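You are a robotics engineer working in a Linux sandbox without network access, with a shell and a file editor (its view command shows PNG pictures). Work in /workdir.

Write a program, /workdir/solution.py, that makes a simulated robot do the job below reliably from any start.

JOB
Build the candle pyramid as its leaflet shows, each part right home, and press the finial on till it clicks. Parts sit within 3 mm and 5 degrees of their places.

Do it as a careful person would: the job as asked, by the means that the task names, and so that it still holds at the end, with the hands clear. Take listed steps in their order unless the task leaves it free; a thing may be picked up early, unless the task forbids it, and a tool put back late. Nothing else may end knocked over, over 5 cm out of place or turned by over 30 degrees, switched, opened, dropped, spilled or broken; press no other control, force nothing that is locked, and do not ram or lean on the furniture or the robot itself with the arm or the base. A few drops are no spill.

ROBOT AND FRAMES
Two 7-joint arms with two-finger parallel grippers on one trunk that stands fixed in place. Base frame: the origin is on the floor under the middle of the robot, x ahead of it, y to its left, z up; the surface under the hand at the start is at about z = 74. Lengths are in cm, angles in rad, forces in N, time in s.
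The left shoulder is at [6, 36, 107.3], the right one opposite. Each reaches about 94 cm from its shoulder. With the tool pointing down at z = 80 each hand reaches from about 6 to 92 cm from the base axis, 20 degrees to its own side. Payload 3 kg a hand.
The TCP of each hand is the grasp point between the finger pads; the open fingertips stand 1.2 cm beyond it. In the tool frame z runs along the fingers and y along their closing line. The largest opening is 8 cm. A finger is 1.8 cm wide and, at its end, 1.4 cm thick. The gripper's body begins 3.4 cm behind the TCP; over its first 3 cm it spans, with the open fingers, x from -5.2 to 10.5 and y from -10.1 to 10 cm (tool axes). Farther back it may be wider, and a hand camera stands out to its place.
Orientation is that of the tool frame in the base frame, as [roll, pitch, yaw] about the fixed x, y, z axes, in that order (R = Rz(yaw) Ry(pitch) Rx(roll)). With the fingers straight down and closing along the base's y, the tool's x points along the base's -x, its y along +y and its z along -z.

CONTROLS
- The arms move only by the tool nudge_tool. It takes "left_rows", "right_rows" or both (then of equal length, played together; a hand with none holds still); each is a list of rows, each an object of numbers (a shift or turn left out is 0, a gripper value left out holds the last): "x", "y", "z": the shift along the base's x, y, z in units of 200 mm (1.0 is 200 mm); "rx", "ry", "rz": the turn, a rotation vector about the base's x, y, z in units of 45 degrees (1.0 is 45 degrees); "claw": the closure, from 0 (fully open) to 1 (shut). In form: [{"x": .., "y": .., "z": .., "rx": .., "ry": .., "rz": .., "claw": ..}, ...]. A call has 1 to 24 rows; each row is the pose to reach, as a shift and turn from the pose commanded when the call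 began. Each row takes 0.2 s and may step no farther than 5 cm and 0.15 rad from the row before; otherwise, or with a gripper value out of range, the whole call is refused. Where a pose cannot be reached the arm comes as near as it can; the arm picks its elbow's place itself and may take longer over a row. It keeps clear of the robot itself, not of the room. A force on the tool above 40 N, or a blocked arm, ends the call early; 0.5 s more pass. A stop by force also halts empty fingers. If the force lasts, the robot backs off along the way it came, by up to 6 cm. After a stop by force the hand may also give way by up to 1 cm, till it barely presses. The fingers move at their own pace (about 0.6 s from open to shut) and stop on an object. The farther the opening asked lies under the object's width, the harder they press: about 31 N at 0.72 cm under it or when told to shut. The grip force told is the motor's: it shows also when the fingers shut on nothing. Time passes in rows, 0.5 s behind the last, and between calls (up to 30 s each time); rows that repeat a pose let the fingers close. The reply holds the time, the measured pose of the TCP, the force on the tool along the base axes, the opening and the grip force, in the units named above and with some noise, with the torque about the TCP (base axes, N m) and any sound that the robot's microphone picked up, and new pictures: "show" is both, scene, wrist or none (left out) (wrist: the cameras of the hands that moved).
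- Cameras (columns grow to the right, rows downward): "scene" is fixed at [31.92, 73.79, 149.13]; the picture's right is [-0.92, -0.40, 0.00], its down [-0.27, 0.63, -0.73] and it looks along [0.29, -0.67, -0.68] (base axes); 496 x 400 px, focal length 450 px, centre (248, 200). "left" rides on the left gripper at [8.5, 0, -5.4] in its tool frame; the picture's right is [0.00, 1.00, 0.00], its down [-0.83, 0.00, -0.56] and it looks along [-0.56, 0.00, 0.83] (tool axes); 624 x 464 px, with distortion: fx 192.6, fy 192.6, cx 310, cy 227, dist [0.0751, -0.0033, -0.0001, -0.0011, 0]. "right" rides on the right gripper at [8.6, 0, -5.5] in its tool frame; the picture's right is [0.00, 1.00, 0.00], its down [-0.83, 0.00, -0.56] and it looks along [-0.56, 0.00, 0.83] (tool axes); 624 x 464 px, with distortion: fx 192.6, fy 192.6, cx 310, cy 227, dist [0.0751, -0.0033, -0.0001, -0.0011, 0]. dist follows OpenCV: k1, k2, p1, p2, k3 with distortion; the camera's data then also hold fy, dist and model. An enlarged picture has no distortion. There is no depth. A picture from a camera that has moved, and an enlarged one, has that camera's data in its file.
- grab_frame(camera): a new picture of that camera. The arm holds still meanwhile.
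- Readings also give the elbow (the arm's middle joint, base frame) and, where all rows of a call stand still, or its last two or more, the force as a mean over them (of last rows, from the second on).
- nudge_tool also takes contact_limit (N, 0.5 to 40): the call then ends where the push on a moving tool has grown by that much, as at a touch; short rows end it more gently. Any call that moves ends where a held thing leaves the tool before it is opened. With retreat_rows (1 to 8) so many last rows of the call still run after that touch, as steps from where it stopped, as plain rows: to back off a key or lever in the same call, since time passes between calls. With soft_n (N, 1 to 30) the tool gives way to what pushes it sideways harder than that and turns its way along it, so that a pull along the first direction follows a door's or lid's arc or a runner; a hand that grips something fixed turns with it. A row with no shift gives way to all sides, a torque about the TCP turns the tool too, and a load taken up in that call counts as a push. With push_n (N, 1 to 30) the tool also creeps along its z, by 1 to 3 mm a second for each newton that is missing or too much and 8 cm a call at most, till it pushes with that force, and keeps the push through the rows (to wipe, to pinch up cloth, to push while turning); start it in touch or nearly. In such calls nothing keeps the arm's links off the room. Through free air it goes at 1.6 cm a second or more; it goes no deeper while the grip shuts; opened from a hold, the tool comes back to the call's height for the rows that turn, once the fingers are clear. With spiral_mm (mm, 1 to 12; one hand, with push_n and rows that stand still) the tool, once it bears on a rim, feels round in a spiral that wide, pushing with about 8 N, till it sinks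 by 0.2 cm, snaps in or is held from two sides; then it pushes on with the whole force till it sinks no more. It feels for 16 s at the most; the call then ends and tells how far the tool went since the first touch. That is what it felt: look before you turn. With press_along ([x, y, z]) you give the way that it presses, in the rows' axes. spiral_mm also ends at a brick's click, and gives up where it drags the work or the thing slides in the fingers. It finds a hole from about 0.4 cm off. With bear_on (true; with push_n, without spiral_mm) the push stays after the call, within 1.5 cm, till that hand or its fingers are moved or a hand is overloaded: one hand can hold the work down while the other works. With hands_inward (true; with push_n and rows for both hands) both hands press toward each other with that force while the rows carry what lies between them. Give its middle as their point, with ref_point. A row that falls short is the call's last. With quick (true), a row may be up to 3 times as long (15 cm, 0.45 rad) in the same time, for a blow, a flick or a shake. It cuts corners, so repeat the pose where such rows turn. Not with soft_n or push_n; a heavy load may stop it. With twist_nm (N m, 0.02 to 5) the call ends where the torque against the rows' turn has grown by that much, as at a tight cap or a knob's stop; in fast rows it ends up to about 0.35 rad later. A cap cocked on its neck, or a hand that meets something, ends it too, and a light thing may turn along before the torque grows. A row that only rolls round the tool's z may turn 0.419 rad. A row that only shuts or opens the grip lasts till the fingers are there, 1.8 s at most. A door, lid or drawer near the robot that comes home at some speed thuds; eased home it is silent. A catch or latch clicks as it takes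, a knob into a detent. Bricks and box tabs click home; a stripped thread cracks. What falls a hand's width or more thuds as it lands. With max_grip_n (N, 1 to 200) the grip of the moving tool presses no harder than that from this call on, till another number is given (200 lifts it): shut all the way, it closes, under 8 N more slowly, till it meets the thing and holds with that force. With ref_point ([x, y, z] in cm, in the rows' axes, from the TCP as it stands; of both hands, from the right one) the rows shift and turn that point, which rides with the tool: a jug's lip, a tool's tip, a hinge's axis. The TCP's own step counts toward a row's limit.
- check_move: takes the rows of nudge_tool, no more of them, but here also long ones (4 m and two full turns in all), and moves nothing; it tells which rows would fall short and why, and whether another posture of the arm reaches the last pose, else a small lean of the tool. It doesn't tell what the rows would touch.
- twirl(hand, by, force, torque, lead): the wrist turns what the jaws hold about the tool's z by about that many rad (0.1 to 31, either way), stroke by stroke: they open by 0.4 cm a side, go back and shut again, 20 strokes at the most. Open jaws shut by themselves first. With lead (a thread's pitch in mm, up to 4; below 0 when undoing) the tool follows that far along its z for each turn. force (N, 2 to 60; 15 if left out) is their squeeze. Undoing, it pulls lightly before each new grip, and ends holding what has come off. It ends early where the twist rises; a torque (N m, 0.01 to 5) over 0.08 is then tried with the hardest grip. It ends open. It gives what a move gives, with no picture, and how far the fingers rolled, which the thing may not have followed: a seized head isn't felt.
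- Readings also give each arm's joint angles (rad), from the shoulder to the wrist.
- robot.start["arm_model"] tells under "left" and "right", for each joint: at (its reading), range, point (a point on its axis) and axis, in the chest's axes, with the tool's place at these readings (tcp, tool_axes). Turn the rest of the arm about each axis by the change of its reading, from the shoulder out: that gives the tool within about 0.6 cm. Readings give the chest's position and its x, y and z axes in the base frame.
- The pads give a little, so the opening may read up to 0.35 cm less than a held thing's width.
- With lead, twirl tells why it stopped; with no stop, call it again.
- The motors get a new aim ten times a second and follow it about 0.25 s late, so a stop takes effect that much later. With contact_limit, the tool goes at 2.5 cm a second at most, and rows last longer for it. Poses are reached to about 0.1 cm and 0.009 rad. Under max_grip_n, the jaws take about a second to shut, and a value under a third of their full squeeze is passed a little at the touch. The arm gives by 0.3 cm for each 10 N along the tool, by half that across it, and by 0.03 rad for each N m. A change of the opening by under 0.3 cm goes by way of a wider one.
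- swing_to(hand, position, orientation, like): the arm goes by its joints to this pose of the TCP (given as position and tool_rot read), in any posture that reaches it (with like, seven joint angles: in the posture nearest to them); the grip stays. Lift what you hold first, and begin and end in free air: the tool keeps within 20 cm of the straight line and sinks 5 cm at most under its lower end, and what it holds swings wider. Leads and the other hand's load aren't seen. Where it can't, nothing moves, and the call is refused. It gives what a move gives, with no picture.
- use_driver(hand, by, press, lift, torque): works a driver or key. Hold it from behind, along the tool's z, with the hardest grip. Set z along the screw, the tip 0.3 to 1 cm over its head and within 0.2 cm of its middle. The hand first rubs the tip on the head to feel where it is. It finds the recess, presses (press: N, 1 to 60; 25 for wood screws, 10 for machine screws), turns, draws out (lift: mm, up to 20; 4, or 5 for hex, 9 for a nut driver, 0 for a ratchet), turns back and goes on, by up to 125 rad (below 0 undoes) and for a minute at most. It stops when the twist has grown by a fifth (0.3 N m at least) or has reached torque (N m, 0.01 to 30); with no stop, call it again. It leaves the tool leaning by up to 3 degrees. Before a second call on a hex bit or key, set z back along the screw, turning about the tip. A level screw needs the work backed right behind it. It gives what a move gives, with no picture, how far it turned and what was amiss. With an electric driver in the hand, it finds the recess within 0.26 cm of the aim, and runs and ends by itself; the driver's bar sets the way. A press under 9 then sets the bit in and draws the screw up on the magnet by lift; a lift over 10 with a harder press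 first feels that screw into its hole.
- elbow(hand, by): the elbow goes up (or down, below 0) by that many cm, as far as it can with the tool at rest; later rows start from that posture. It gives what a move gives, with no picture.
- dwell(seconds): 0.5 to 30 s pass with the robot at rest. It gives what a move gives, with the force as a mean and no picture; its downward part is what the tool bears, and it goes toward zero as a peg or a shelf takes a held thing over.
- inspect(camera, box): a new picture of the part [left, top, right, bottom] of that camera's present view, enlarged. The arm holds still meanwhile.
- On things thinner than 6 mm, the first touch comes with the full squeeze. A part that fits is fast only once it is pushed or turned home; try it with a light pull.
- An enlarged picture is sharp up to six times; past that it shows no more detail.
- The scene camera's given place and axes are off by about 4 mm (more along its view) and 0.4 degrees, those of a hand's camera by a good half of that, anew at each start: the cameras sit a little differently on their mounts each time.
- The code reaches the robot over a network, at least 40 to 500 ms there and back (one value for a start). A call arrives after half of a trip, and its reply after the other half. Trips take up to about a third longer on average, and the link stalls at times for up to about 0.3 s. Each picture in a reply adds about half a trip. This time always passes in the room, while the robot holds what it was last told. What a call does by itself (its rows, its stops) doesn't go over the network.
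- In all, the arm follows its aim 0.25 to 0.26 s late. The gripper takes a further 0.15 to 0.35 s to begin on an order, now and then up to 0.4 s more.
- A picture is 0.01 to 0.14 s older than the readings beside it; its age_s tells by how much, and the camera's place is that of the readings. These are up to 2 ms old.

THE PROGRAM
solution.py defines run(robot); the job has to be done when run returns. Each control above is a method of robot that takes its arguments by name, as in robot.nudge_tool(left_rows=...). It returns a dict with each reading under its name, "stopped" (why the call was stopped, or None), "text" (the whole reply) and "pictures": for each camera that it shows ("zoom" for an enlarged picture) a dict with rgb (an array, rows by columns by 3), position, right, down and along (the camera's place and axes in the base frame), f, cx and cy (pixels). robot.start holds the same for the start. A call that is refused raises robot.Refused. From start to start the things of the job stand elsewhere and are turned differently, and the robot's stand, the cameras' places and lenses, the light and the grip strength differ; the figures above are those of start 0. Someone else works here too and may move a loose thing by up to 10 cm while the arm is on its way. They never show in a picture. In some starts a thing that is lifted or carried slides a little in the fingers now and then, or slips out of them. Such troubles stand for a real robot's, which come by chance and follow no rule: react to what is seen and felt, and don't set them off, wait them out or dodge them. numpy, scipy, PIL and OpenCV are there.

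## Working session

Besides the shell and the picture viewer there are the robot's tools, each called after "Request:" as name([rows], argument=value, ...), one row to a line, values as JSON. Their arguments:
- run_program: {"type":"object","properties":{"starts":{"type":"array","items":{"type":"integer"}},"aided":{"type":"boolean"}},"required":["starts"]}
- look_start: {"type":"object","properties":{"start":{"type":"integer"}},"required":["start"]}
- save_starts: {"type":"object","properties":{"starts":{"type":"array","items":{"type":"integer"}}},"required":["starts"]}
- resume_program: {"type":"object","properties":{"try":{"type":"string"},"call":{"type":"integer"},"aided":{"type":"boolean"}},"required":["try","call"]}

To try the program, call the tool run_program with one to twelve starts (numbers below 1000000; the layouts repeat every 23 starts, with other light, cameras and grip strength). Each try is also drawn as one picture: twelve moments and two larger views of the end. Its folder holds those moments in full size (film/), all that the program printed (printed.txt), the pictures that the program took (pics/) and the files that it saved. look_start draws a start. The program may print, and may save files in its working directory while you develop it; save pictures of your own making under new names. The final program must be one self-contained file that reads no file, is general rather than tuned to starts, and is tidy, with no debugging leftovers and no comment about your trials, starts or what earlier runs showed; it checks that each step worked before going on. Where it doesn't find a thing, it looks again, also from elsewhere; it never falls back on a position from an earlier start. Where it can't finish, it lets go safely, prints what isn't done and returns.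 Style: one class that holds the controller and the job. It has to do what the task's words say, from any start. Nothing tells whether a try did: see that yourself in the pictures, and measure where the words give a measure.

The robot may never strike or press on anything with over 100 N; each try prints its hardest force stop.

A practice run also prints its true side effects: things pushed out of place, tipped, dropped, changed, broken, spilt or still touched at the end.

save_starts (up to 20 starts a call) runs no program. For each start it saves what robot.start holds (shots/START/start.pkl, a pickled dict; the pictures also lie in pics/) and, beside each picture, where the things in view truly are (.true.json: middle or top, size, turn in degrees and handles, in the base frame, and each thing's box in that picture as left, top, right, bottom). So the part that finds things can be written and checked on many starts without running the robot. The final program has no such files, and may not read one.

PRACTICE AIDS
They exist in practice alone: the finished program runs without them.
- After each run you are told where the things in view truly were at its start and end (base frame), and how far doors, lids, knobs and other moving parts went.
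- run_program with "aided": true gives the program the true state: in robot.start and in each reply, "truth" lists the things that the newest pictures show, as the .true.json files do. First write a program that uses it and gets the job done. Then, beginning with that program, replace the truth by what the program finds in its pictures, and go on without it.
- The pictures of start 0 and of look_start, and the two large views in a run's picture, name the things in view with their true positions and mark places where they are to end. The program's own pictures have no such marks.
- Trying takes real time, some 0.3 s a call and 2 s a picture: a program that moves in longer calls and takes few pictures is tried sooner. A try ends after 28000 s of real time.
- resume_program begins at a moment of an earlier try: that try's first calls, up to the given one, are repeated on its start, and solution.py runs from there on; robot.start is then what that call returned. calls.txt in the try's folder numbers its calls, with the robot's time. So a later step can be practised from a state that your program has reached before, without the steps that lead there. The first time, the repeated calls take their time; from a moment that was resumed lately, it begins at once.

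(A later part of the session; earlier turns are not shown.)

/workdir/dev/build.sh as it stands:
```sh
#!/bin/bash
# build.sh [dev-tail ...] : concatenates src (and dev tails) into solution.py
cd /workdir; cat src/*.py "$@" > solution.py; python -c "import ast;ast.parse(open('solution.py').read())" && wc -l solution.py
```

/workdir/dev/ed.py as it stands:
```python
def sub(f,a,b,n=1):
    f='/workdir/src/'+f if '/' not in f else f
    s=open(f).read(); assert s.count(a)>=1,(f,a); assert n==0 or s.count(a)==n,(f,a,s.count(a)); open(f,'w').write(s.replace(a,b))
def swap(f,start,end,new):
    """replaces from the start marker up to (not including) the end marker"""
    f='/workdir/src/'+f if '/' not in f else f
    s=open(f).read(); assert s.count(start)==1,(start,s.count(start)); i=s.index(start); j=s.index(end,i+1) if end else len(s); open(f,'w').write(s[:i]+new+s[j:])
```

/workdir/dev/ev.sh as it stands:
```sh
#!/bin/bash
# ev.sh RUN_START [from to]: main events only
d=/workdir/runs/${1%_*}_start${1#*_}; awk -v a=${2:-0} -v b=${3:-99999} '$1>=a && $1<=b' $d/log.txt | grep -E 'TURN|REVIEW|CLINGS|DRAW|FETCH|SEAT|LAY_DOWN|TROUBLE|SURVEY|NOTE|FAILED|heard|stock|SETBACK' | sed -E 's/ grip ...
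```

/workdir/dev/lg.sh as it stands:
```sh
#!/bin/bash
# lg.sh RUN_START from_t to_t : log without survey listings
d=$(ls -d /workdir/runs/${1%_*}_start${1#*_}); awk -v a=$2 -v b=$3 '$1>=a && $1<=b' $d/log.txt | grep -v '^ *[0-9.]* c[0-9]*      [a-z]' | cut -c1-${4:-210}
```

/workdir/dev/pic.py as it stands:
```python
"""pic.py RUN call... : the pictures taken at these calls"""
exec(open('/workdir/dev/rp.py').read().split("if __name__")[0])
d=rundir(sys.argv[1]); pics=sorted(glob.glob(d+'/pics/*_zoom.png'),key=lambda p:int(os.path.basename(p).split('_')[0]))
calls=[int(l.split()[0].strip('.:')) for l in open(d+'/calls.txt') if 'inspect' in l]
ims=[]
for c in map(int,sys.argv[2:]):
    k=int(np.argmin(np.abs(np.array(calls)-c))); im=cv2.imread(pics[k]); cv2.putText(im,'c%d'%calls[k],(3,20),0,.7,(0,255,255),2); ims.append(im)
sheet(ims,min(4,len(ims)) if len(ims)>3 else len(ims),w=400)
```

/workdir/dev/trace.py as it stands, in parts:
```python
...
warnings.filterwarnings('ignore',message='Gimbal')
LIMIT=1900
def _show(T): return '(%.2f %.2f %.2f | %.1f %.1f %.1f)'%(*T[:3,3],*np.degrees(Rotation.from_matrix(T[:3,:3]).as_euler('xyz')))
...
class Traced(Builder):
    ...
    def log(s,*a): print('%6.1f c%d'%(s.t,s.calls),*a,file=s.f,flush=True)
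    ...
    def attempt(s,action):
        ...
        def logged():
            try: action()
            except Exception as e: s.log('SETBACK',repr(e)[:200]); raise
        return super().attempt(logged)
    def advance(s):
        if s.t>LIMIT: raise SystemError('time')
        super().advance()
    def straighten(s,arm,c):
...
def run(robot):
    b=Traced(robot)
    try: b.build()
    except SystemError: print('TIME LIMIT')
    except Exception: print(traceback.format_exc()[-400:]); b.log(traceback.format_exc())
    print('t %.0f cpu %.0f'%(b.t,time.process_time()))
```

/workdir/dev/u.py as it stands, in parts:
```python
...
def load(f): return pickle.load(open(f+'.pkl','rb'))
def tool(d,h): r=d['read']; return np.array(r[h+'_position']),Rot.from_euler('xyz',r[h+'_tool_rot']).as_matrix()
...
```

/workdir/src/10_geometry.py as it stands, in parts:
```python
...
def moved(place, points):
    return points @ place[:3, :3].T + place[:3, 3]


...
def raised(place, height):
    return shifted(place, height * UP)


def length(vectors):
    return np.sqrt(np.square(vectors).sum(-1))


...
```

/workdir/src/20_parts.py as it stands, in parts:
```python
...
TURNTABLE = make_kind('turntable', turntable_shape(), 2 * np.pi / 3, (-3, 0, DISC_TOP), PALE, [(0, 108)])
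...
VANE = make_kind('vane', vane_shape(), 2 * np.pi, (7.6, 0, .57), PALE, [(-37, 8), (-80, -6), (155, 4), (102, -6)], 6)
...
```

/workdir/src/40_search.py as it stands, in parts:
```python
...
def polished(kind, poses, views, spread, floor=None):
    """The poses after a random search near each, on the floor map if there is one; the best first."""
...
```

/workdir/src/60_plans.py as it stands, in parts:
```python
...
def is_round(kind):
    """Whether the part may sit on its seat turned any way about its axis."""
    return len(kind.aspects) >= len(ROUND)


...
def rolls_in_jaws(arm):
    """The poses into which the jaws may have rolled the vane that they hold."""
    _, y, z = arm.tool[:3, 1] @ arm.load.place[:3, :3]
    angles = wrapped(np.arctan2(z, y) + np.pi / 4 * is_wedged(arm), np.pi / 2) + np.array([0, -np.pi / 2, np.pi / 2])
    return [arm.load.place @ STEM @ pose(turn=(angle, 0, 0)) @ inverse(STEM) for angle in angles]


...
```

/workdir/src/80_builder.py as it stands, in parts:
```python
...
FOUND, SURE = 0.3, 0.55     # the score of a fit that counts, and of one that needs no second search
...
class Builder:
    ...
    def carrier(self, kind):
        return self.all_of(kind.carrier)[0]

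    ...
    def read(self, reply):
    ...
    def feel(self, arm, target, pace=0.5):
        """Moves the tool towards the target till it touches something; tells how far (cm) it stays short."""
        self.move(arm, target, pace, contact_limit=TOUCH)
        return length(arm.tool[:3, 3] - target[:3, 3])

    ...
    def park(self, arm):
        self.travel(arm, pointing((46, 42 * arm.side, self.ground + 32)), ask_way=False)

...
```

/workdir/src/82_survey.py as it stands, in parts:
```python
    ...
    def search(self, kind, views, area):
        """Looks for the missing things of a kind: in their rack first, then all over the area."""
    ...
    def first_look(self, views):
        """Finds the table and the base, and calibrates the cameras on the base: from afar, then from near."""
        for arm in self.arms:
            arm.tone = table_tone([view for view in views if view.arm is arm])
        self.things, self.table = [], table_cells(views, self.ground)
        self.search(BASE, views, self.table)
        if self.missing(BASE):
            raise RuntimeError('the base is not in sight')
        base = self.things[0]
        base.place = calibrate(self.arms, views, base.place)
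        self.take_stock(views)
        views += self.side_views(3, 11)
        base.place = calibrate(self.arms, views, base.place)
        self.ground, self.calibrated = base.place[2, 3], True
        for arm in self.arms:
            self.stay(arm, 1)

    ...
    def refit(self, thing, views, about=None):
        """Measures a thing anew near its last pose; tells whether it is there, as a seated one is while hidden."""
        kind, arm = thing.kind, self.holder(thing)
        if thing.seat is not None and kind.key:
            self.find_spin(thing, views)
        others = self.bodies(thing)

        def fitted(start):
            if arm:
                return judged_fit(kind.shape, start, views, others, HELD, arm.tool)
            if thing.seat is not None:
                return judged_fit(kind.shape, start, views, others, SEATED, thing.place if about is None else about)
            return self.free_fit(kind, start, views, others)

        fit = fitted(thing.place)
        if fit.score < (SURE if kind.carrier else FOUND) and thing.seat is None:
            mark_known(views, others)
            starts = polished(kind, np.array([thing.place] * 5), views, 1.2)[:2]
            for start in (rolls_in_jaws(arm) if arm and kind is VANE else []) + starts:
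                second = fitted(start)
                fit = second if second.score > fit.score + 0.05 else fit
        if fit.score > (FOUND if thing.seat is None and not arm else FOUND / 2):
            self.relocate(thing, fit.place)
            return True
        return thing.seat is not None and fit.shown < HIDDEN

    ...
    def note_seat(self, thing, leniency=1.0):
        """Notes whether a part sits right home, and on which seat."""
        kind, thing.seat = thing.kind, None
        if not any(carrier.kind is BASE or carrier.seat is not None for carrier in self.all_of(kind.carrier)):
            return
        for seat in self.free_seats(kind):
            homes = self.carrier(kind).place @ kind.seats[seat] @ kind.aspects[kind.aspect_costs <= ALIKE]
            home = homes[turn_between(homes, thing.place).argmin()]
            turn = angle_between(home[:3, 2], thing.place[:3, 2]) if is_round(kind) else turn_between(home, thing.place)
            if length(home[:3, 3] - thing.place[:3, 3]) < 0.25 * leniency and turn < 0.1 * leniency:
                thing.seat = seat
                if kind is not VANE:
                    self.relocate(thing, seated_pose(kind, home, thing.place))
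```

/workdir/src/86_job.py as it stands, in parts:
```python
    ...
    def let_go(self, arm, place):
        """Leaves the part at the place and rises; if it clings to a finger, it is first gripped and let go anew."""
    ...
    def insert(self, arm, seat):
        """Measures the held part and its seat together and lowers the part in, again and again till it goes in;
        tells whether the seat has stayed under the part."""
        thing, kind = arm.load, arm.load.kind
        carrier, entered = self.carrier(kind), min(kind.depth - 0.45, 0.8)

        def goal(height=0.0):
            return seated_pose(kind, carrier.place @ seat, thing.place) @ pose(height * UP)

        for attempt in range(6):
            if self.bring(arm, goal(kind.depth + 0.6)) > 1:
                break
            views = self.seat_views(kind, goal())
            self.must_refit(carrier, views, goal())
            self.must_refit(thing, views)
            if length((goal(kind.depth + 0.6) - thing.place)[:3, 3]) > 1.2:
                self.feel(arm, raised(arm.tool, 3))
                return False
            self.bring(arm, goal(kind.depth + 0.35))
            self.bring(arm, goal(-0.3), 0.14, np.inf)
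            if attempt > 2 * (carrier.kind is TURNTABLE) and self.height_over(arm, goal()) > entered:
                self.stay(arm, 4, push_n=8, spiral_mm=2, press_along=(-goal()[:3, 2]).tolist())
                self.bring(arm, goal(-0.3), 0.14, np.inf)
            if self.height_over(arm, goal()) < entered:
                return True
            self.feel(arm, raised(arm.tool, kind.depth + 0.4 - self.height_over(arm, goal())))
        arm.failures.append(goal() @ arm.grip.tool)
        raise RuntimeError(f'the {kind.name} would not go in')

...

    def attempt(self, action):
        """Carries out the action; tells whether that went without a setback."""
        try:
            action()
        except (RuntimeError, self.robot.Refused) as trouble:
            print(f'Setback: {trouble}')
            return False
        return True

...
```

View /tmp/a.png

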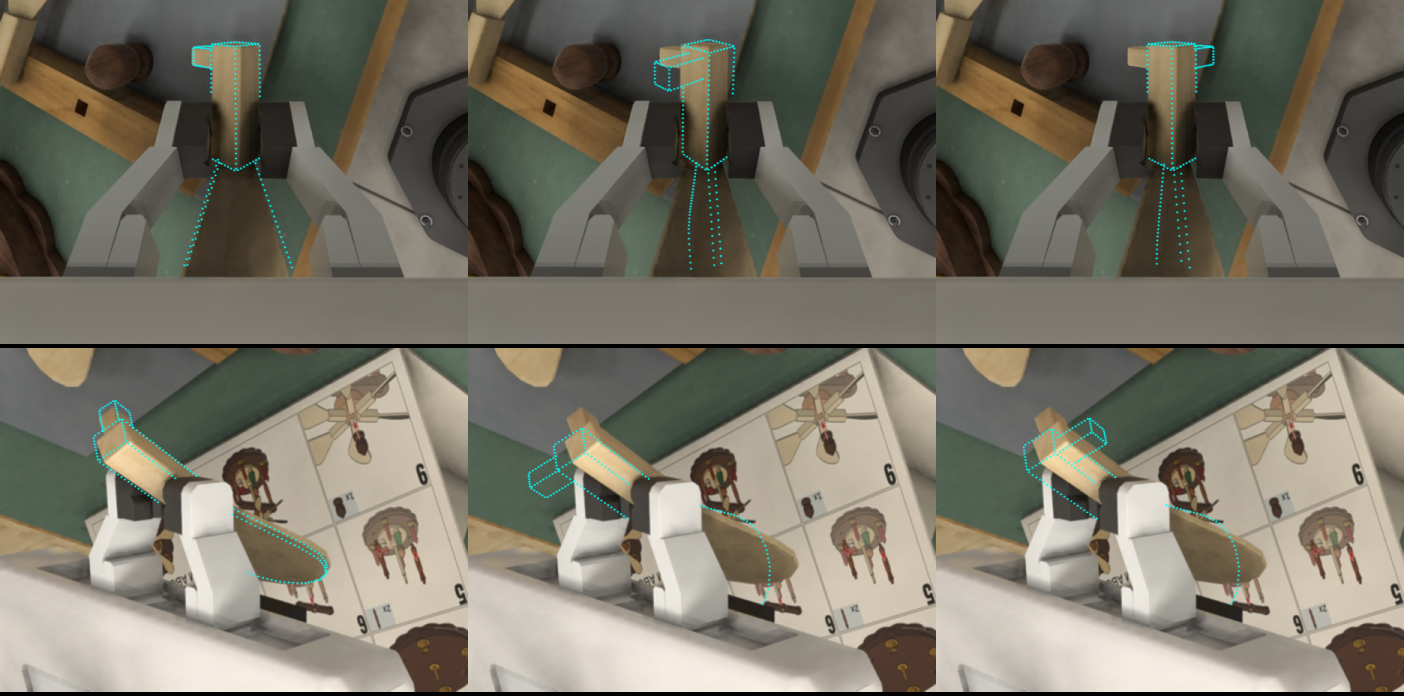

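```bash
cd /workdir; cat > /tmp/e.py <<'EOF'
exec(open('/workdir/dev/ed.py').read())
sub('82_survey.py','''        fit = fitted(thing.place)
        if fit.score < (SURE''','''        first, *starts = rolls_in_jaws(arm) if arm and kind is VANE else [thing.place]
        fit = fitted(first)
        if fit.score < (SURE''')
sub('82_survey.py','''            starts = polished(kind, np.array([thing.place] * 5), views, 1.2)[:2]
            for start in (rolls_in_jaws(arm) if arm and kind is VANE else []) + starts:
''','''            for start in starts + polished(kind, np.array([first] * 5), views, 1.2)[:2]:
''')
sub('86_job.py','''        for arm in self.arms:
            self.attempt(lambda: self.park(arm))
''','''        for arm in self.arms:
            self.attempt(lambda: self.withdraw(arm))
''')
sub('86_job.py','''    def attempt(self''','''    def withdraw(self, arm):
        """Takes the hand clear; what it still holds, it first sets down under its parking place."""
        self.park(arm)
        if arm.load:
            self.feel(arm, raised(arm.tool, self.ground - arm.tool[2, 3]))
            self.let_go(arm, arm.load.place)
            self.park(arm)

    def attempt(self''')
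EOF
python /tmp/e.py; export OMP_NUM_THREADS=1; python dev/rp.py 020_39 144 145; sleep 100; cat /tmp/t1.txt; for s in 24 36 38; do dev/ev.sh 020_$s | grep -E 'NOTE' | awk '{printf "%s:%s ",$3,$4=="tree"||$4=="bar"?$5:$4}'; echo; done; grep -h "cmd.*spiral" runs/020_*/log.txt | wc -l; grep -c "bring (0.14" runs/020_*/log.txt
```

```text
144 vane True (48.55 -18.41 79.55 | -40.0 11.8 104.1) (48.87 -18.18 79.21 | -64.5 1.6 108.2)
145 vane True (66.30 5.89 97.36 | 0.3 -2.4 -18.1) (66.23 5.77 97.00 | -28.1 -2.0 -18.6)
Setback: no grip brings the vane home
7 cpu 110 sim 784 bad 0 turL0 acoR2p toaR5p TURNL-135(9)p firL6 canL5 canL1p canL2 canL~27v canR12p pilL0 finR*13v pilL1 briR2p hubR1 vanR2 vanR3 vanR6 vanL3p vanR~21v vanR8p
turntable:0 acorn:0 toadstool:0 fir:0 candle:2 candle:0 candle:3 candle:1 pillar:1 pillar:0 bridge:0 hub:0 vane:5 
turntable:0 fir:0 toadstool:0 acorn:0 candle:None candle:2 candle:1 candle:3 candle:0 pillar:0 pillar:1 bridge:0 hub:0 vane:5 vane:0 vane:2 vane:1 vane:3 
turntable:0 fir:0 toadstool:0 acorn:0 candle:1 candle:2 candle:3 candle:0 pillar:1 pillar:0 bridge:0 hub:0 vane:5 vane:2 vane:0 vane:4 
3
runs/020_start24/log.txt:14
runs/020_start31/log.txt:17
runs/020_start33/log.txt:21
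runs/020_start36/log.txt:18
runs/020_start37/log.txt:12
runs/020_start38/log.txt:27
runs/020_start39/log.txt:15
runs/020_start42/log.txt:3
```

```bash
cd /workdir; t=$(grep 'NOTE candle None' runs/020_start38/log.txt | head -1 | awk '{print int($1)}'); dev/lg.sh 020_38 $((t-30)) $((t+32)) 175 | grep -v 'travel\|post\|straighten\|base seated\|base loose'; echo; for s in 33 38; do grep -B0 "bring (0.14" runs/020_start$s/log.txt | awk '{printf "%d:%s ", $1, $(NF-2)}'; echo; done
```

```text
   0.0 c0 SURVEY
  21.6 c16 stock#0 missing []

164:0.36] 
162:0.32] awk: cmd. line:1: (FILENAME=- FNR=2) fatal: attempt to access field -1
awk: cmd. line:1: (FILENAME=- FNR=2) fatal: attempt to access field -1
```

```bash
cd /workdir; cat > dev/ins.py <<'EOF'
"""ins.py RUN : per seating the heights (above home) at which each lowering ended"""
import sys,re,glob
for f in sorted(glob.glob('/workdir/runs/%s_start*/log.txt'%sys.argv[1])):
    o=[]
    for l in open(f):
        m=re.search(r' SEAT (\w+)',l)
        if m: o.append([m[1][:3],int(float(l.split()[0]))])
        m=re.search(r'bring \(0.14, inf\) rest \[(.*)\]',l)
        if m: o[-1].append('%.1f'%(float(m[1].split()[2])-.3))
        if 'spiral' in l and 'cmd' in l: o[-1].append('S')
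        if 'soft_n' in l: o[-1].append('P')
        if 'NOTE' in l and 'None' in l and o: o[-1].append('NONE')
    print(f.split('/')[3][9:],' '.join(x[0]+('@%d'%x[1] if len(x)!=3 else '')+':'+','.join(x[2:]) for x in o if len(x)!=3 or len(sys.argv)>2),'(%d)'%len(o))
EOF
python dev/ins.py 020; grep -n 'NOTE candle None' runs/020_start36/log.txt runs/020_start38/log.txt | cut -c1-100
```

```text
24 tur@110: van@940: van@986: (17)
31 van@941: van@999: (19)
33 aco@200:1.1,1.1,1.1,0.0 can@537:0.0,NONE bri@861:3.1,0.1 hub@927:2.9,-0.0 van@1144:0.0,NONE van@1189: (17)
36 can@401:0.0,NONE van@1134: (19)
37 bri@701:1.0,0.0 hub@831: hub@894: hub@954: hub@1018: (15)
38 can@452:2.1,2.0,S,1.8,0.1 bri@647:1.4,0.0 hub@713: van@881:1.2,1.2,S,1.2,1.3,S,1.2,0.0 van@973:1.2,0.0 (18)
39 van@737:0.6,P van@924: (16)
42  (3)
runs/020_start36/log.txt:247: 429.2 c234   NOTE candle None off [0. 0. 0.] 0.0 deg
```

```bash
cd /workdir; dev/lg.sh 020_36 422 450 175 | grep -v 'travel\|post\|straighten\|base seated\|base loose\|bring'; dev/lg.sh 020_33 555 566 175 | grep 'candle'; dev/lg.sh 020_38 895 945 175 | grep -v 'travel\|post\|straighten\|spin\|bring ()' | sed -E 's/.press_along.*\]\}//; s/stopped in row.*//' | cut -c1-165
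```

```text
 424.6 c229    cmd l 16 {'contact_limit': 5} (58.90 -9.10 81.07 | 179.6 2.8 74.4) F [0.8, 0.2, 0.5] w 1.31 25.7 TOUCH 15 
 426.0 c230    cmd l 2 {} (58.90 -9.11 81.07 | 179.5 2.8 74.4) F [0.4, 0.7, -0.9] w 3.0 0.1
 429.2 c234   fit#81 candle loose OK ['0.52/0.63'] [0.59 0.67] d [-0.15 -0.23  0.06] [-2.5  1.5  0.1] (58.86 -9.28 76.50 | -0.7 -2.8 -105.6)
 429.2 c234   NOTE candle None off [0. 0. 0.] 0.0 deg
 429.2 c234 FETCH candle left cost 0.0 seat 2  grip (-0.00 0.00 4.75 | 180.0 0.0 180.0) skew 0.00 asp | 0.0 0.0 105.0) goal (72.32 1.86 76.46 | -0.0 0.0 -135.7) cpu 92
 438.0 c237   fit#82 candle loose OK ['0.54/0.75'] [0.75] d [-0.19  0.22 -0.05] [ 2.7  1.5 -0.5] (58.67 -9.06 76.45 | -2.9 -0.6 -106.0)
 442.2 c240   fit#83 candle loose OK ['0.52/0.74'] [0.74] d [-0.11 -0.03 -0.05] [-0.   1.  -0.2] (58.56 -9.09 76.40 | -3.8 -0.9 -106.2)
 447.4 c243    cmd l 2 {} (58.90 -9.10 81.18 | -179.8 -4.0 178.6) F [0.6, 0.1, -0.2] w 1.35 28.6
 449.2 c245   fit#84 candle held OK ['0.68/0.78'] [0.78] d [ 0.38 -0.    0.03] [ 0.5 -4.  -0. ] (58.93 -9.11 79.95 | 0.4 0.0 -1.4)
 449.2 c245 SEAT candle left cost 0.0 seat 2  grip (-0.03 0.04 4.75 | -179.4 -4.0 180.0) skew 0.00 asp | 0.0 0.0 0.0) goal (72.32 1.86 76.46 | 0.0 0.0 -105.7) cpu 92
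 562.1 c300   fit#130 candle loose OK ['0.49/0.63'] [0.52 0.74] d [ 0.25 -0.01  0.06] [-0.4 -0.1 -3.4] (59.56 4.31 76.51 | 0.3 0.1 176.3)
 562.1 c300   NOTE candle None off [0. 0. 0.] 0.0 deg
 562.1 c300 FETCH candle right cost 0.0 seat 0  grip (-0.00 0.00 4.75 | 180.0 0.0 180.0) skew 0.00 asp | 0.0 0.0 -105.0) goal (72.48 4.10 76.44 | -0.0 -0.1 134.0) cpu 143
 895.5 c499    cmd r 14 {'contact_limit': 5} (68.56 -3.00 94.67 | -178.8 -3.0 -52.2) F [0.9, -0.3, 1.5] w 1.1 33.7 TOUCH 7 (
 895.5 c499    bring (0.14, inf) rest [0.23 0.05 1.55] 0.5 deg
 897.3 c503   fit#185 hub seated OK ['0.75/0.81'] [0.87 0.09] d [-0.04  0.01  0.  ] [-0.  -0.   0.6] (65.93 -0.06 90.55 | -0.2 -0.0 8.8)
 897.3 c503   fit#186 vane held OK ['0.67/0.72'] [0.67 0.77] d [ 0.02 -0.   -0.01] [-0.3  0.4 -0.1] (67.21 -1.67 94.20 | -0.8 -0.4 -51.5)
 901.3 c505    cmd r 15 {'contact_limit': 5} (68.43 -2.96 94.66 | -178.8 -3.0 -52.2) F [0.4, -0.3, 0.9] w 1.1 34.0 TOUCH 7 (
 901.3 c505    bring (0.14, inf) rest [0.14 0.06 1.52] 0.8 deg
 918.6 c506    cmd r 4 {'push_n': 8, 'spiral_mm': 2,  (68.39 -3.00 94.62 | -178.3 -2.7 -53.4
 920.3 c507    cmd r 11 {'contact_limit': 5} (68.37 -2.98 94.63 | -178.4 -3.0 -52.4) F [-0.3, 0.0, 2.3] w 1.1 33.9 TOUCH 5 (
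 920.3 c507    bring (0.14, inf) rest [0.09 0.05 1.5 ] 0.6 deg
 922.1 c511   fit#187 hub seated OK ['0.73/0.80'] [0.86 0.08] d [-0.02  0.06 -0.01] [0.  0.  0.4] (65.91 -0.00 90.54 | -0.2 -0.0 9.2)
 922.1 c511   fit#188 vane held OK ['0.68/0.73'] [0.68 0.78] d [0.02 0.05 0.07] [0.8 0.4 0.1] (67.14 -1.51 94.21 | -0.3 0.4 -51.7)
 926.0 c513    cmd r 15 {'contact_limit': 5} (68.11 -3.07 94.66 | -178.4 -3.1 -52.4) F [0.6, -0.1, 0.5] w 1.1 34.4 TOUCH 7 (
 926.0 c513    bring (0.14, inf) rest [-0.14 -0.06  1.6 ] 1.0 deg
 943.3 c514    cmd r 4 {'push_n': 8, 'spiral_mm': 2,  (68.04 -3.06 94.61 | -178.3 -3.0 -53.4) 
 944.9 c515    cmd r 12 {'contact_limit': 5} (68.08 -3.13 94.53 | -178.3 -3.0 -52.4) F [-0.8, -0.1, 0.5] w 1.1 33.6 TOUCH 5 (
 944.9 c515    bring (0.14, inf) rest [-0.17 -0.12  1.47] 1.1 deg
```

```bash
cd /workdir; cat > /tmp/e.py <<'EOF'
exec(open('/workdir/dev/ed.py').read())
sub('82_survey.py','''            if length(home[:3, 3] - thing.place[:3, 3]) < 0.25 * leniency and turn < 0.1 * leniency:
''','''            off = moved(thing.place - home, kind.shape.middle * is_round(kind))
            if length(off / (0.4, 0.4, 0.25)) < leniency and turn < 0.11 * leniency:
''')
sub('86_job.py','for attempt in range(6):','for attempt in range(8):')
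sub('86_job.py','if attempt > 2 * (carrier.kind is TURNTABLE) and self','if attempt > 3 and self')
f='/workdir/dev/trace.py'; s=open(f).read()
s=s.replace("""            except Exception as e: s.log('SETBACK',repr(e)[:200]); raise
""","""            except Exception as e:
                s.log('SETBACK',repr(e)[:200]); s.stuck=getattr(s,'stuck',[])+[sum(t.seat is not None for t in s.things)]
                if len(s.stuck)>3 and s.stuck[-1]<=s.stuck[-4]: raise SystemError('stuck')
                raise
""").replace("except SystemError: print('TIME LIMIT')","except SystemError as e: print('CUT',e)").replace('LIMIT=1900','LIMIT=2100')
open(f,'w').write(s)
EOF
python /tmp/e.py; dev/build.sh dev/trace.py
```

```text
2173 solution.py
```

Request:
run_program(starts=[60,62,65,47,61,54,56,52,64,55])

```text
start 60: the program ran to its end; ended at 1030 s after 639 calls; force stops 0; side effects: none; picture: runs/021_start60/film.png
truly, at the start (base frame, cm): pyramid base middle [66.0, 5.0, 76.6], turned -90.0 degrees; turntable middle [63.6, 36.3, 83.4], turned 154.0 degrees; wooden fir tree middle [54.8, 49.9, 77.0], turned 107.0 degrees; wooden toadstool middle [49.4, 27.7, 77.2], turned 139.0 degrees; wooden acorn middle [48.9, 16.5, 76.6], turned -13.0 degrees; candle middle [76.0, 41.0, 78.1], turned -90.0 degrees; candle middle [76.0, 35.5, 78.1], turned -90.0 degrees; candle middle [76.0, 30.0, 78.1], turned -90.0 degrees; candle middle [76.0, 24.5, 78.1], turned -90.0 degrees; turned pillar middle [63.5, 24.5, 81.9], turned -90.0 degrees; turned pillar middle [69.5, 24.5, 81.9], turned -90.0 degrees; bridge bar middle [60.5, -39.7, 75.4], turned 84.0 degrees; vane hub middle [76.9, -37.2, 75.6], turned -152.0 degrees; vane middle [48.3, 4.5,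 74.7], turned 105.0 degrees; vane middle [46.0, -23.7, 74.7], turned 84.0 degrees; vane middle [61.8, -18.7, 76.7], turned -91.0 degrees
truly, at the end (base frame, cm): pyramid base middle [66.0, 5.1, 76.6], turned -90.0 degrees; turntable middle [66.0, 5.1, 84.9], turned 135.0 degrees; wooden fir tree middle [62.1, 6.2, 80.2], turned 38.0 degrees; wooden toadstool middle [67.0, 1.3, 79.5], turned 119.0 degrees; wooden acorn middle [68.9, 7.9, 79.8], turned -53.0 degrees; candle middle [59.4, 10.7, 79.6], turned 119.0 degrees; candle middle [59.3, -0.4, 79.6], turned -69.0 degrees; candle middle [72.6, -0.5, 79.6], turned 120.0 degrees; candle middle [72.6, 10.5, 79.6], turned -47.0 degrees; turned pillar middle [65.9, -2.7, 81.7], turned -122.0 degrees; turned pillar middle [66.1, 12.9, 81.7], turned -166.0 degrees; bridge bar middle [66.0, 5.0, 87.9], turned -91.0 degrees; vane hub middle [66.0, 5.1, 91.4], turned 117.0 degrees; vane middle [59.0, 5.4, 92.3], turned 177.0 degrees; vane middle [62.8, 11.4, 92.3], turned 117.0 degrees; vane middle [69.8, 11.0, 92.3], turned 57.0 degrees
The pyramid is built.
t 1030 cpu 142

start 62: the program ran to its end; ended at 1212 s after 721 calls; force stops 0; side effects: none; picture: runs/021_start62/film.png
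truly, at the start (base frame, cm): pyramid base middle [64.3, 6.4, 76.6], turned 173.0 degrees; turntable middle [86.2, 19.8, 82.9], turned 175.0 degrees; wooden fir tree middle [48.4, 15.9, 77.0], turned -71.0 degrees; wooden toadstool middle [68.4, 43.9, 77.2], turned 176.0 degrees; wooden acorn middle [48.7, 25.2, 77.5], turned -74.0 degrees; candle middle [76.0, 41.0, 78.1], turned -90.0 degrees; candle middle [76.0, 35.5, 78.1], turned -90.0 degrees; candle middle [76.0, 30.0, 78.1], turned -90.0 degrees; candle middle [76.0, 24.5, 78.1], turned -90.0 degrees; turned pillar middle [63.5, 24.5, 81.9], turned -90.0 degrees; turned pillar middle [69.5, 24.5, 81.9], turned -90.0 degrees; bridge bar middle [70.9, -37.9, 75.4], turned -122.0 degrees; vane hub middle [48.6, -25.6, 75.8], turned -125.0 degrees; vane middle [47.1, -13.8, 75.2], turned 104.0 degrees; vane middle [55.8, -43.4, 74.7], turned 170.0 degrees; vane middle [61.4, -17.5, 76.7], turned -90.0 degrees
truly, at the end (base frame, cm): pyramid base middle [64.3, 6.4, 76.6], turned 173.0 degrees; turntable middle [64.3, 6.4, 84.9], turned -8.0 degrees; wooden fir tree middle [63.7, 2.5, 80.2], turned -77.0 degrees; wooden toadstool middle [68.0, 8.0, 79.5], turned -36.0 degrees; wooden acorn middle [61.1, 8.9, 79.8], turned -42.0 degrees; candle middle [59.7, 13.6, 79.6], turned 143.0 degrees; candle middle [70.7, 12.3, 79.6], turned 97.0 degrees; candle middle [69.0, -0.8, 79.6], turned 169.0 degrees; candle middle [58.0, 0.6, 79.6], turned -127.0 degrees; turned pillar middle [56.6, 7.4, 81.7], turned -125.0 degrees; turned pillar middle [72.1, 5.5, 81.7], turned -109.0 degrees; bridge bar middle [64.4, 6.4, 87.9], turned -7.0 degrees; vane hub middle [64.3, 6.4, 91.4], turned -156.0 degrees; vane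 middle [63.5, -0.5, 92.3], turned -96.0 degrees; vane middle [65.1, 13.4, 92.3], turned 84.0 degrees; vane middle [70.7, 9.2, 92.3], turned 24.0 degrees
Setback: the finial is not where it was expected
The pyramid is built.
t 1212 cpu 197

start 65: the program ran to its end; ended at 1315 s after 739 calls; force stops 0; side effects: none; picture: runs/021_start65/film.png
truly, at the start (base frame, cm): pyramid base middle [75.8, 11.4, 76.6], turned 2.0 degrees; turntable middle [68.4, 44.2, 83.4], turned 92.0 degrees; wooden fir tree middle [52.1, 45.5, 77.0], turned -97.0 degrees; wooden toadstool middle [63.5, 29.6, 77.2], turned 100.0 degrees; wooden acorn middle [56.3, 33.9, 77.5], turned -139.0 degrees; candle middle [82.6, 46.4, 78.1], turned -91.0 degrees; candle middle [82.5, 40.9, 78.1], turned -91.0 degrees; candle middle [82.4, 35.4, 78.1], turned -91.0 degrees; candle middle [82.3, 29.9, 78.1], turned -91.0 degrees; turned pillar middle [69.8, 30.1, 81.9], turned -91.0 degrees; turned pillar middle [75.8, 30.0, 81.9], turned -91.0 degrees; bridge bar middle [77.9, -34.5, 75.3], turned -94.0 degrees; vane hub middle [54.8, -23.5, 75.8], turned 167.0 degrees; vane middle [55.8, -13.0, 76.7], turned -90.0 degrees; vane middle [61.0, -13.0, 76.7], turned -90.0 degrees; vane middle [66.2, -13.0, 76.7], turned -90.0 degrees
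truly, at the end (base frame, cm): pyramid base middle [75.8, 11.5, 76.6], turned 2.0 degrees; turntable middle [75.8, 11.4, 84.9], turned 31.0 degrees; wooden fir tree middle [77.9, 8.0, 80.2], turned 51.0 degrees; wooden toadstool middle [77.8, 14.9, 79.5], turned 56.0 degrees; wooden acorn middle [71.9, 11.4, 79.8], turned -51.0 degrees; candle middle [81.6, 5.1, 79.6], turned -164.0 degrees; candle middle [70.1, 17.9, 79.6], turned -146.0 degrees; candle middle [81.1, 18.2, 79.6], turned 92.0 degrees; candle middle [70.6, 4.7, 79.6], turned 152.0 degrees; turned pillar middle [83.6, 11.7, 81.7], turned 48.0 degrees; turned pillar middle [68.0, 11.2, 81.7], turned -89.0 degrees; bridge bar middle [75.8, 11.5, 87.9], turned -178.0 degrees; vane hub middle [75.9, 11.4, 91.4], turned -41.0 degrees; vane middle [70.6, 16.1, 92.3], turned 139.0 degrees; vane middle [82.5, 13.7, 92.3], turned 19.0 degrees; vane middle [77.3, 18.3, 92.3], turned 79.0 degrees
Setback: the pillar slipped out of the fingers
The pyramid is built.
t 1314 cpu 210

start 47: the program ran to its end; ended at 612 s after 333 calls; force stops 0; side effects: none; picture: runs/021_start47/film.png
truly, at the start (base frame, cm): pyramid base middle [67.2, 9.6, 76.6], turned -91.0 degrees; turntable middle [63.4, 39.3, 83.4], turned -95.0 degrees; wooden fir tree middle [47.1, 49.6, 77.0], turned -73.0 degrees; wooden toadstool middle [49.7, 17.2, 76.3], turned -28.0 degrees; wooden acorn middle [52.3, 10.3, 76.6], turned 67.0 degrees; candle middle [79.0, 46.7, 78.1], turned -92.0 degrees; candle middle [78.9, 41.2, 78.1], turned -92.0 degrees; candle middle [78.7, 35.7, 78.1], turned -92.0 degrees; candle middle [78.6, 30.2, 78.1], turned -92.0 degrees; turned pillar middle [66.1, 30.6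, 81.9], turned -92.0 degrees; turned pillar middle [72.1, 30.4, 81.9], turned -92.0 degrees; bridge bar middle [70.7, -23.8, 75.6], turned 3.0 degrees; vane hub middle [57.1, -25.8, 75.8], turned -174.0 degrees; vane middle [51.6, -12.3, 76.7], turned -87.0 degrees; vane middle [56.8, -12.0, 76.7], turned -87.0 degrees; vane middle [61.9, -11.7, 76.7], turned -87.0 degrees
truly, at the end (base frame, cm): pyramid base middle [67.2, 9.6, 76.6], turned -91.0 degrees; turntable middle [67.2, 9.6, 84.9], turned 58.0 degrees; wooden fir tree middle [67.3, 13.6, 80.2], turned -139.0 degrees; wooden toadstool middle [53.2, 2.8, 75.3], turned -4.0 degrees; wooden acorn middle [70.5, 7.5, 79.8], turned -71.0 degrees; candle middle [79.0, 46.7, 78.1], turned -92.0 degrees; candle middle [78.9, 41.2, 78.1], turned -92.0 degrees; candle middle [78.7, 35.7, 78.1], turned -92.0 degrees; candle middle [78.6, 30.2, 78.1], turned -92.0 degrees; turned pillar middle [66.1, 30.6, 81.9], turned -92.0 degrees; turned pillar middle [72.1, 30.4, 81.9], turned -92.0 degrees; bridge bar middle [70.7, -23.8, 75.6], turned 3.0 degrees; vane hub middle [57.1, -25.8, 75.8], turned -174.0 degrees; vane middle [51.6, -12.3, 76.7], turned -87.0 degrees; vane middle [56.8, -12.0, 76.7], turned -87.0 degrees; vane middle [61.9, -11.7, 76.7], turned -87.0 degrees
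Setback: the right arm fell short of its aim
Setback: the toadstool slipped out of the fingers
Setback: no toadstool is in sight
Setback: no toadstool is in sight
Setback: no toadstool is in sight
CUT stuck
t 612 cpu 112

start 61: the program ran to its end; ended at 1129 s after 690 calls; force stops 0; side effects: none; picture: runs/021_start61/film.png
truly, at the start (base frame, cm): pyramid base middle [66.0, 0.0, 76.6], turned -90.0 degrees; turntable middle [63.0, 32.2, 83.4], turned -179.0 degrees; wooden fir tree middle [58.0, 16.4, 77.9], turned 44.0 degrees; wooden toadstool middle [47.5, 8.7, 76.3], turned 50.0 degrees; wooden acorn middle [46.3, 20.9, 76.6], turned 55.0 degrees; candle middle [76.0, 36.0, 78.1], turned -90.0 degrees; candle middle [76.0, 30.5, 78.1], turned -90.0 degrees; candle middle [76.0, 25.0, 78.1], turned -90.0 degrees; candle middle [76.0, 19.5, 78.1], turned -90.0 degrees; turned pillar middle [63.5, 19.5, 81.9], turned -90.0 degrees; turned pillar middle [69.5, 19.5, 81.9], turned -90.0 degrees; bridge bar middle [68.2, -40.5, 75.6], turned -127.0 degrees; vane hub middle [46.5, -46.5, 74.9], turned 138.0 degrees; vane middle [51.0, -22.5, 76.7], turned -90.0 degrees; vane middle [56.2, -22.5, 76.7], turned -90.0 degrees; vane middle [48.5, -1.3, 74.7], turned 60.0 degrees
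truly, at the end (base frame, cm): pyramid base middle [66.0, 0.1, 76.6], turned -90.0 degrees; turntable middle [66.0, 0.1, 84.9], turned 49.0 degrees; wooden fir tree middle [69.1, -2.6, 80.2], turned -163.0 degrees; wooden toadstool middle [66.8, 3.9, 79.5], turned 119.0 degrees; wooden acorn middle [62.3, -1.2, 79.8], turned -133.0 degrees; candle middle [72.6, -5.4, 79.6], turned 15.0 degrees; candle middle [59.4, -5.4, 79.6], turned -86.0 degrees; candle middle [59.4, 5.6, 79.6], turned -58.0 degrees; candle middle [72.6, 5.6, 79.6], turned -44.0 degrees; turned pillar middle [66.0, 7.9, 81.7], turned 47.0 degrees; turned pillar middle [66.0, -7.7, 81.7], turned -132.0 degrees; bridge bar middle [66.0, 0.1, 87.9], turned -90.0 degrees; vane hub middle [66.0, 0.1, 91.4], turned 161.0 degrees; vane middle [59.4, 2.4, 92.3], turned 161.0 degrees; vane middle [64.6, 7.0, 92.3], turned 101.0 degrees; vane middle [67.4, -6.8, 92.3], turned -79.0 degrees
Setback: the turntable is not where it was expected
The pyramid is built.
t 1129 cpu 175

start 54: the program ran to its end; ended at 1346 s after 725 calls; force stops 0; side effects: none; picture: runs/021_start54/film.png
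truly, at the start (base frame, cm): pyramid base middle [58.2, 5.9, 76.6], turned -88.0 degrees; turntable middle [61.1, 39.4, 83.4], turned 66.0 degrees; wooden fir tree middle [55.0, 20.6, 77.9], turned 8.0 degrees; wooden toadstool middle [84.2, 18.3, 76.3], turned -75.0 degrees; wooden acorn middle [43.3, 30.3, 76.6], turned 14.0 degrees; candle middle [76.0, 41.0, 78.1], turned -90.0 degrees; candle middle [76.0, 35.5, 78.1], turned -90.0 degrees; candle middle [76.0, 30.0, 78.1], turned -90.0 degrees; candle middle [76.0, 24.5, 78.1], turned -90.0 degrees; turned pillar middle [63.5, 24.5, 81.9], turned -90.0 degrees; turned pillar middle [69.5, 24.5, 81.9], turned -90.0 degrees; bridge bar middle [62.3, -39.4, 75.3], turned 72.0 degrees; vane hub middle [50.4, -32.1, 75.8], turned -78.0 degrees; vane middle [48.0, -19.4, 75.3], turned 105.0 degrees; vane middle [56.2, -17.5, 76.7], turned -90.0 degrees; vane middle [61.4, -17.5, 76.7], turned -90.0 degrees
truly, at the end (base frame, cm): pyramid base middle [58.2, 5.9, 76.6], turned -88.0 degrees; turntable middle [58.2, 5.9, 84.9], turned 151.0 degrees; wooden fir tree middle [60.2, 2.5, 80.2], turned 153.0 degrees; wooden toadstool middle [60.1, 9.5, 79.5], turned -138.0 degrees; wooden acorn middle [54.2, 5.8, 79.8], turned -58.0 degrees; candle middle [51.4, 11.2, 79.6], turned -163.0 degrees; candle middle [51.8, 0.2, 79.6], turned 107.0 degrees; candle middle [64.6, 11.7, 79.6], turned 63.0 degrees; candle middle [65.0, 0.6, 79.6], turned -44.0 degrees; turned pillar middle [58.5, -1.9, 81.7], turned -74.0 degrees; turned pillar middle [58.0, 13.8, 81.7], turned -28.0 degrees; bridge bar middle [58.3, 5.9, 87.9], turned 92.0 degrees; vane hub middle [58.2, 6.0, 91.4], turned -74.0 degrees; vane middle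 [56.2, 12.7, 92.3], turned 106.0 degrees; vane middle [65.0, 4.3, 92.3], turned -14.0 degrees; vane middle [51.4, 7.6, 92.3], turned 166.0 degrees
Setback: the finial slipped out of the fingers
Setback: no finial is in sight
Setback: no finial is in sight
CUT stuck
t 1346 cpu 233

start 56: the program ran to its end; ended at 1543 s after 731 calls; force stops 0; side effects: none; picture: runs/021_start56/film.png
truly, at the start (base frame, cm): pyramid base middle [66.0, 10.0, 76.6], turned -90.0 degrees; turntable middle [64.3, 43.6, 83.4], turned -2.0 degrees; wooden fir tree middle [49.4, 45.2, 77.9], turned -42.0 degrees; wooden toadstool middle [87.9, 37.1, 76.3], turned 75.0 degrees; wooden acorn middle [58.4, 33.0, 77.5], turned -150.0 degrees; candle middle [76.0, 46.0, 78.1], turned -90.0 degrees; candle middle [76.0, 40.5, 78.1], turned -90.0 degrees; candle middle [76.0, 35.0, 78.1], turned -90.0 degrees; candle middle [76.0, 29.5, 78.1], turned -90.0 degrees; turned pillar middle [63.5, 29.5, 81.9], turned -90.0 degrees; turned pillar middle [69.5, 29.5, 81.9], turned -90.0 degrees; bridge bar middle [69.5, -25.0, 75.6], turned 0.0 degrees; vane hub middle [51.3, -36.2, 74.9], turned 88.0 degrees; vane middle [66.3, -35.0, 74.7], turned -148.0 degrees; vane middle [45.3, 1.6, 74.5], turned -149.0 degrees; vane middle [61.4, -12.5, 76.7], turned -90.0 degrees
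truly, at the end (base frame, cm): pyramid base middle [66.0, 10.0, 76.6], turned -90.0 degrees; turntable middle [66.0, 10.0, 84.9], turned -47.0 degrees; wooden fir tree middle [65.1, 13.9, 80.2], turned 60.0 degrees; wooden toadstool middle [63.0, 7.3, 79.5], turned 58.0 degrees; wooden acorn middle [69.9, 8.8, 79.8], turned 60.0 degrees; candle middle [59.4, 15.5, 79.6], turned -148.0 degrees; candle middle [59.4, 4.5, 79.6], turned 73.0 degrees; candle middle [72.6, 4.5, 79.6], turned 180.0 degrees; candle middle [72.6, 15.5, 79.6], turned -46.0 degrees; turned pillar middle [66.0, 2.2, 81.7], turned -126.0 degrees; turned pillar middle [66.0, 17.8, 81.7], turned -47.0 degrees; bridge bar middle [66.0, 10.0, 87.9], turned 90.0 degrees; vane hub middle [66.0, 10.0, 91.4], turned 121.0 degrees; vane middle [69.6, 3.9, 92.3], turned -59.0 degrees; vane middle [73.0, 10.1, 92.4], turned 1.0 degrees; vane middle [59.0, 9.9, 92.2], turned -179.0 degrees
Setback: the turntable is not where it was expected
Setback: the hub is not where it was expected
Setback: no grip brings the vane home
Setback: no grip brings the vane home
Setback: no grip brings the vane home
CUT stuck
t 1542 cpu 487

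start 52: the program ran to its end; ended at 606 s after 259 calls; force stops 0; side effects: none; picture: runs/021_start52/film.png
truly, at the start (base frame, cm): pyramid base middle [62.8, 15.5, 76.6], turned -178.0 degrees; turntable middle [70.5, 47.5, 83.4], turned -90.0 degrees; wooden fir tree middle [72.2, 60.6, 77.0], turned -120.0 degrees; wooden toadstool middle [91.3, 54.7, 76.3], turned 97.0 degrees; wooden acorn middle [57.4, 41.5, 77.5], turned 132.0 degrees; candle middle [81.0, 51.0, 78.1], turned -90.0 degrees; candle middle [81.0, 45.5, 78.1], turned -90.0 degrees; candle middle [81.0, 40.0, 78.1], turned -90.0 degrees; candle middle [81.0, 34.5, 78.1], turned -90.0 degrees; turned pillar middle [68.5, 34.5, 81.9], turned -90.0 degrees; turned pillar middle [74.5, 34.5, 81.9], turned -90.0 degrees; bridge bar middle [78.6, -24.9, 75.6], turned 48.0 degrees; vane hub middle [54.6, -25.5, 75.7], turned 111.0 degrees; vane middle [56.0, -7.5, 76.7], turned -90.0 degrees; vane middle [63.1, -11.5, 75.6], turned 66.0 degrees; vane middle [91.3, 17.9, 74.7], turned -22.0 degrees
truly, at the end (base frame, cm): pyramid base middle [62.8, 15.5, 76.6], turned -178.0 degrees; turntable middle [62.8, 15.6, 84.9], turned 167.0 degrees; wooden fir tree middle [72.2, 60.6, 77.0], turned -120.0 degrees; wooden toadstool middle [91.3, 54.7, 76.3], turned 97.0 degrees; wooden acorn middle [65.6, 12.8, 79.8], turned 66.0 degrees; candle middle [81.0, 51.0, 78.1], turned -90.0 degrees; candle middle [81.0, 45.5, 78.1], turned -90.0 degrees; candle middle [81.0, 40.0, 78.1], turned -90.0 degrees; candle middle [81.0, 34.5, 78.1], turned -90.0 degrees; turned pillar middle [68.5, 34.5, 81.9], turned -90.0 degrees; turned pillar middle [74.5, 34.5, 81.9],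 turned -90.0 degrees; bridge bar middle [78.6, -24.9, 75.6], turned 48.0 degrees; vane hub middle [54.6, -25.5, 75.7], turned 111.0 degrees; vane middle [56.0, -7.5, 76.7], turned -90.0 degrees; vane middle [63.1, -11.5, 75.6], turned 66.0 degrees; vane middle [91.3, 17.9, 74.7], turned -22.0 degrees
Setback: no grip brings the fir tree home
Setback: no grip brings the fir tree home
Setback: no grip brings the fir tree home
CUT stuck
t 606 cpu 386

start 64: the program ran to its end; ended at 504 s after 237 calls; force stops 0; side effects: none; picture: runs/021_start64/film.png
truly, at the start (base frame, cm): pyramid base middle [65.2, 9.3, 76.6], turned -89.0 degrees; turntable middle [91.6, 40.4, 82.5], turned 71.0 degrees; wooden fir tree middle [50.2, 56.3, 75.0], turned 126.0 degrees; wooden toadstool middle [57.6, 54.0, 76.3], turned 124.0 degrees; wooden acorn middle [54.0, 48.3, 77.5], turned -176.0 degrees; candle middle [76.0, 46.0, 78.1], turned -90.0 degrees; candle middle [76.0, 40.5, 78.1], turned -90.0 degrees; candle middle [76.0, 35.0, 78.1], turned -90.0 degrees; candle middle [76.0, 29.5, 78.1], turned -90.0 degrees; turned pillar middle [63.5, 29.5, 81.9], turned -90.0 degrees; turned pillar middle [69.5, 29.5, 81.9], turned -90.0 degrees; bridge bar middle [70.4, -29.0, 75.6], turned 111.0 degrees; vane hub middle [51.6, -39.3, 74.9], turned -33.0 degrees; vane middle [50.0, -12.4, 76.7], turned -90.0 degrees; vane middle [55.2, -12.4, 76.7], turned -90.0 degrees; vane middle [48.4, 4.0, 74.7], turned 79.0 degrees
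truly, at the end (base frame, cm): pyramid base middle [65.2, 9.3, 76.6], turned -89.0 degrees; turntable middle [65.2, 9.3, 84.9], turned -117.0 degrees; wooden fir tree middle [50.2, 56.3, 75.0], turned 126.0 degrees; wooden toadstool middle [68.6, 11.5, 79.5], turned 168.0 degrees; wooden acorn middle [61.6, 11.1, 79.8], turned -99.0 degrees; candle middle [76.0, 46.0, 78.1], turned -90.0 degrees; candle middle [76.0, 40.5, 78.1], turned -90.0 degrees; candle middle [76.0, 35.0, 78.1], turned -90.0 degrees; candle middle [76.0, 29.5, 78.1], turned -90.0 degrees; turned pillar middle [63.5, 29.5, 81.9], turned -90.0 degrees; turned pillar middle [69.5, 29.5, 81.9], turned -90.0 degrees; bridge bar middle [70.4, -29.0, 75.6], turned 111.0 degrees; vane hub middle [51.6, -39.3, 74.9], turned -33.0 degrees; vane middle [50.0, -12.4, 76.7], turned -90.0 degrees; vane middle [55.2, -12.4, 76.7], turned -90.0 degrees; vane middle [48.4, 4.0, 74.7], turned 79.0 degrees
Setback: no grip brings the fir tree home
Setback: no grip brings the fir tree home
Setback: no grip brings the fir tree home
CUT stuck
t 504 cpu 144

start 55: the program ran to its end; ended at 952 s after 585 calls; force stops 0; side effects: none; picture: runs/021_start55/film.png
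truly, at the start (base frame, cm): pyramid base middle [66.0, 5.0, 76.6], turned -90.0 degrees; turntable middle [65.5, 37.5, 83.4], turned -90.0 degrees; wooden fir tree middle [56.4, 48.8, 77.0], turned 9.0 degrees; wooden toadstool middle [50.8, 8.2, 76.3], turned -74.0 degrees; wooden acorn middle [52.0, -4.4, 76.6], turned 88.0 degrees; candle middle [76.0, 41.0, 78.1], turned -90.0 degrees; candle middle [76.0, 35.5, 78.1], turned -90.0 degrees; candle middle [76.0, 30.0, 78.1], turned -90.0 degrees; candle middle [76.0, 24.5, 78.1], turned -90.0 degrees; turned pillar middle [63.5, 24.5, 81.9], turned -90.0 degrees; turned pillar middle [69.5, 24.5, 81.9], turned -90.0 degrees; bridge bar middle [67.1, -29.3, 75.6], turned 179.0 degrees; vane hub middle [48.6, -28.6, 75.8], turned 75.0 degrees; vane middle [85.1, 1.5, 74.7], turned 6.0 degrees; vane middle [56.2, -17.5, 76.7], turned -90.0 degrees; vane middle [61.4, -17.5, 76.7], turned -90.0 degrees
truly, at the end (base frame, cm): pyramid base middle [62.5, 7.0, 76.6], turned -109.0 degrees; turntable middle [62.5, 7.1, 84.9], turned 103.0 degrees; wooden fir tree middle [61.3, 3.3, 80.2], turned -116.0 degrees; wooden toadstool middle [66.4, 8.0, 79.5], turned -116.0 degrees; wooden acorn middle [59.8, 10.0, 79.8], turned 101.0 degrees; candle middle [58.1, 14.4, 79.6], turned 146.0 degrees; candle middle [66.8, 0.0, 79.7], turned -19.0 degrees; candle middle [54.5, 4.0, 79.6], turned 40.0 degrees; candle middle [70.6, 10.1, 79.6], turned -44.0 degrees; turned pillar middle [65.0, 14.4, 81.7], turned 117.0 degrees; turned pillar middle [66.5, 1.7, 77.1], turned 125.0 degrees; bridge bar middle [62.6, 7.0, 87.0], turned -108.0 degrees; vane hub middle [62.5, 7.1, 91.4], turned -78.0 degrees; vane middle [91.1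, 29.0, 74.7], turned -2.0 degrees; vane middle [60.1, -9.5, 83.7], turned -59.0 degrees; vane middle [55.8, 9.2, 92.1], turned 162.0 degrees
Setback: the hub is not where it was expected
Setback: the base is not in sight
Setback: the base is not in sight
CUT stuck
t 952 cpu 156
```

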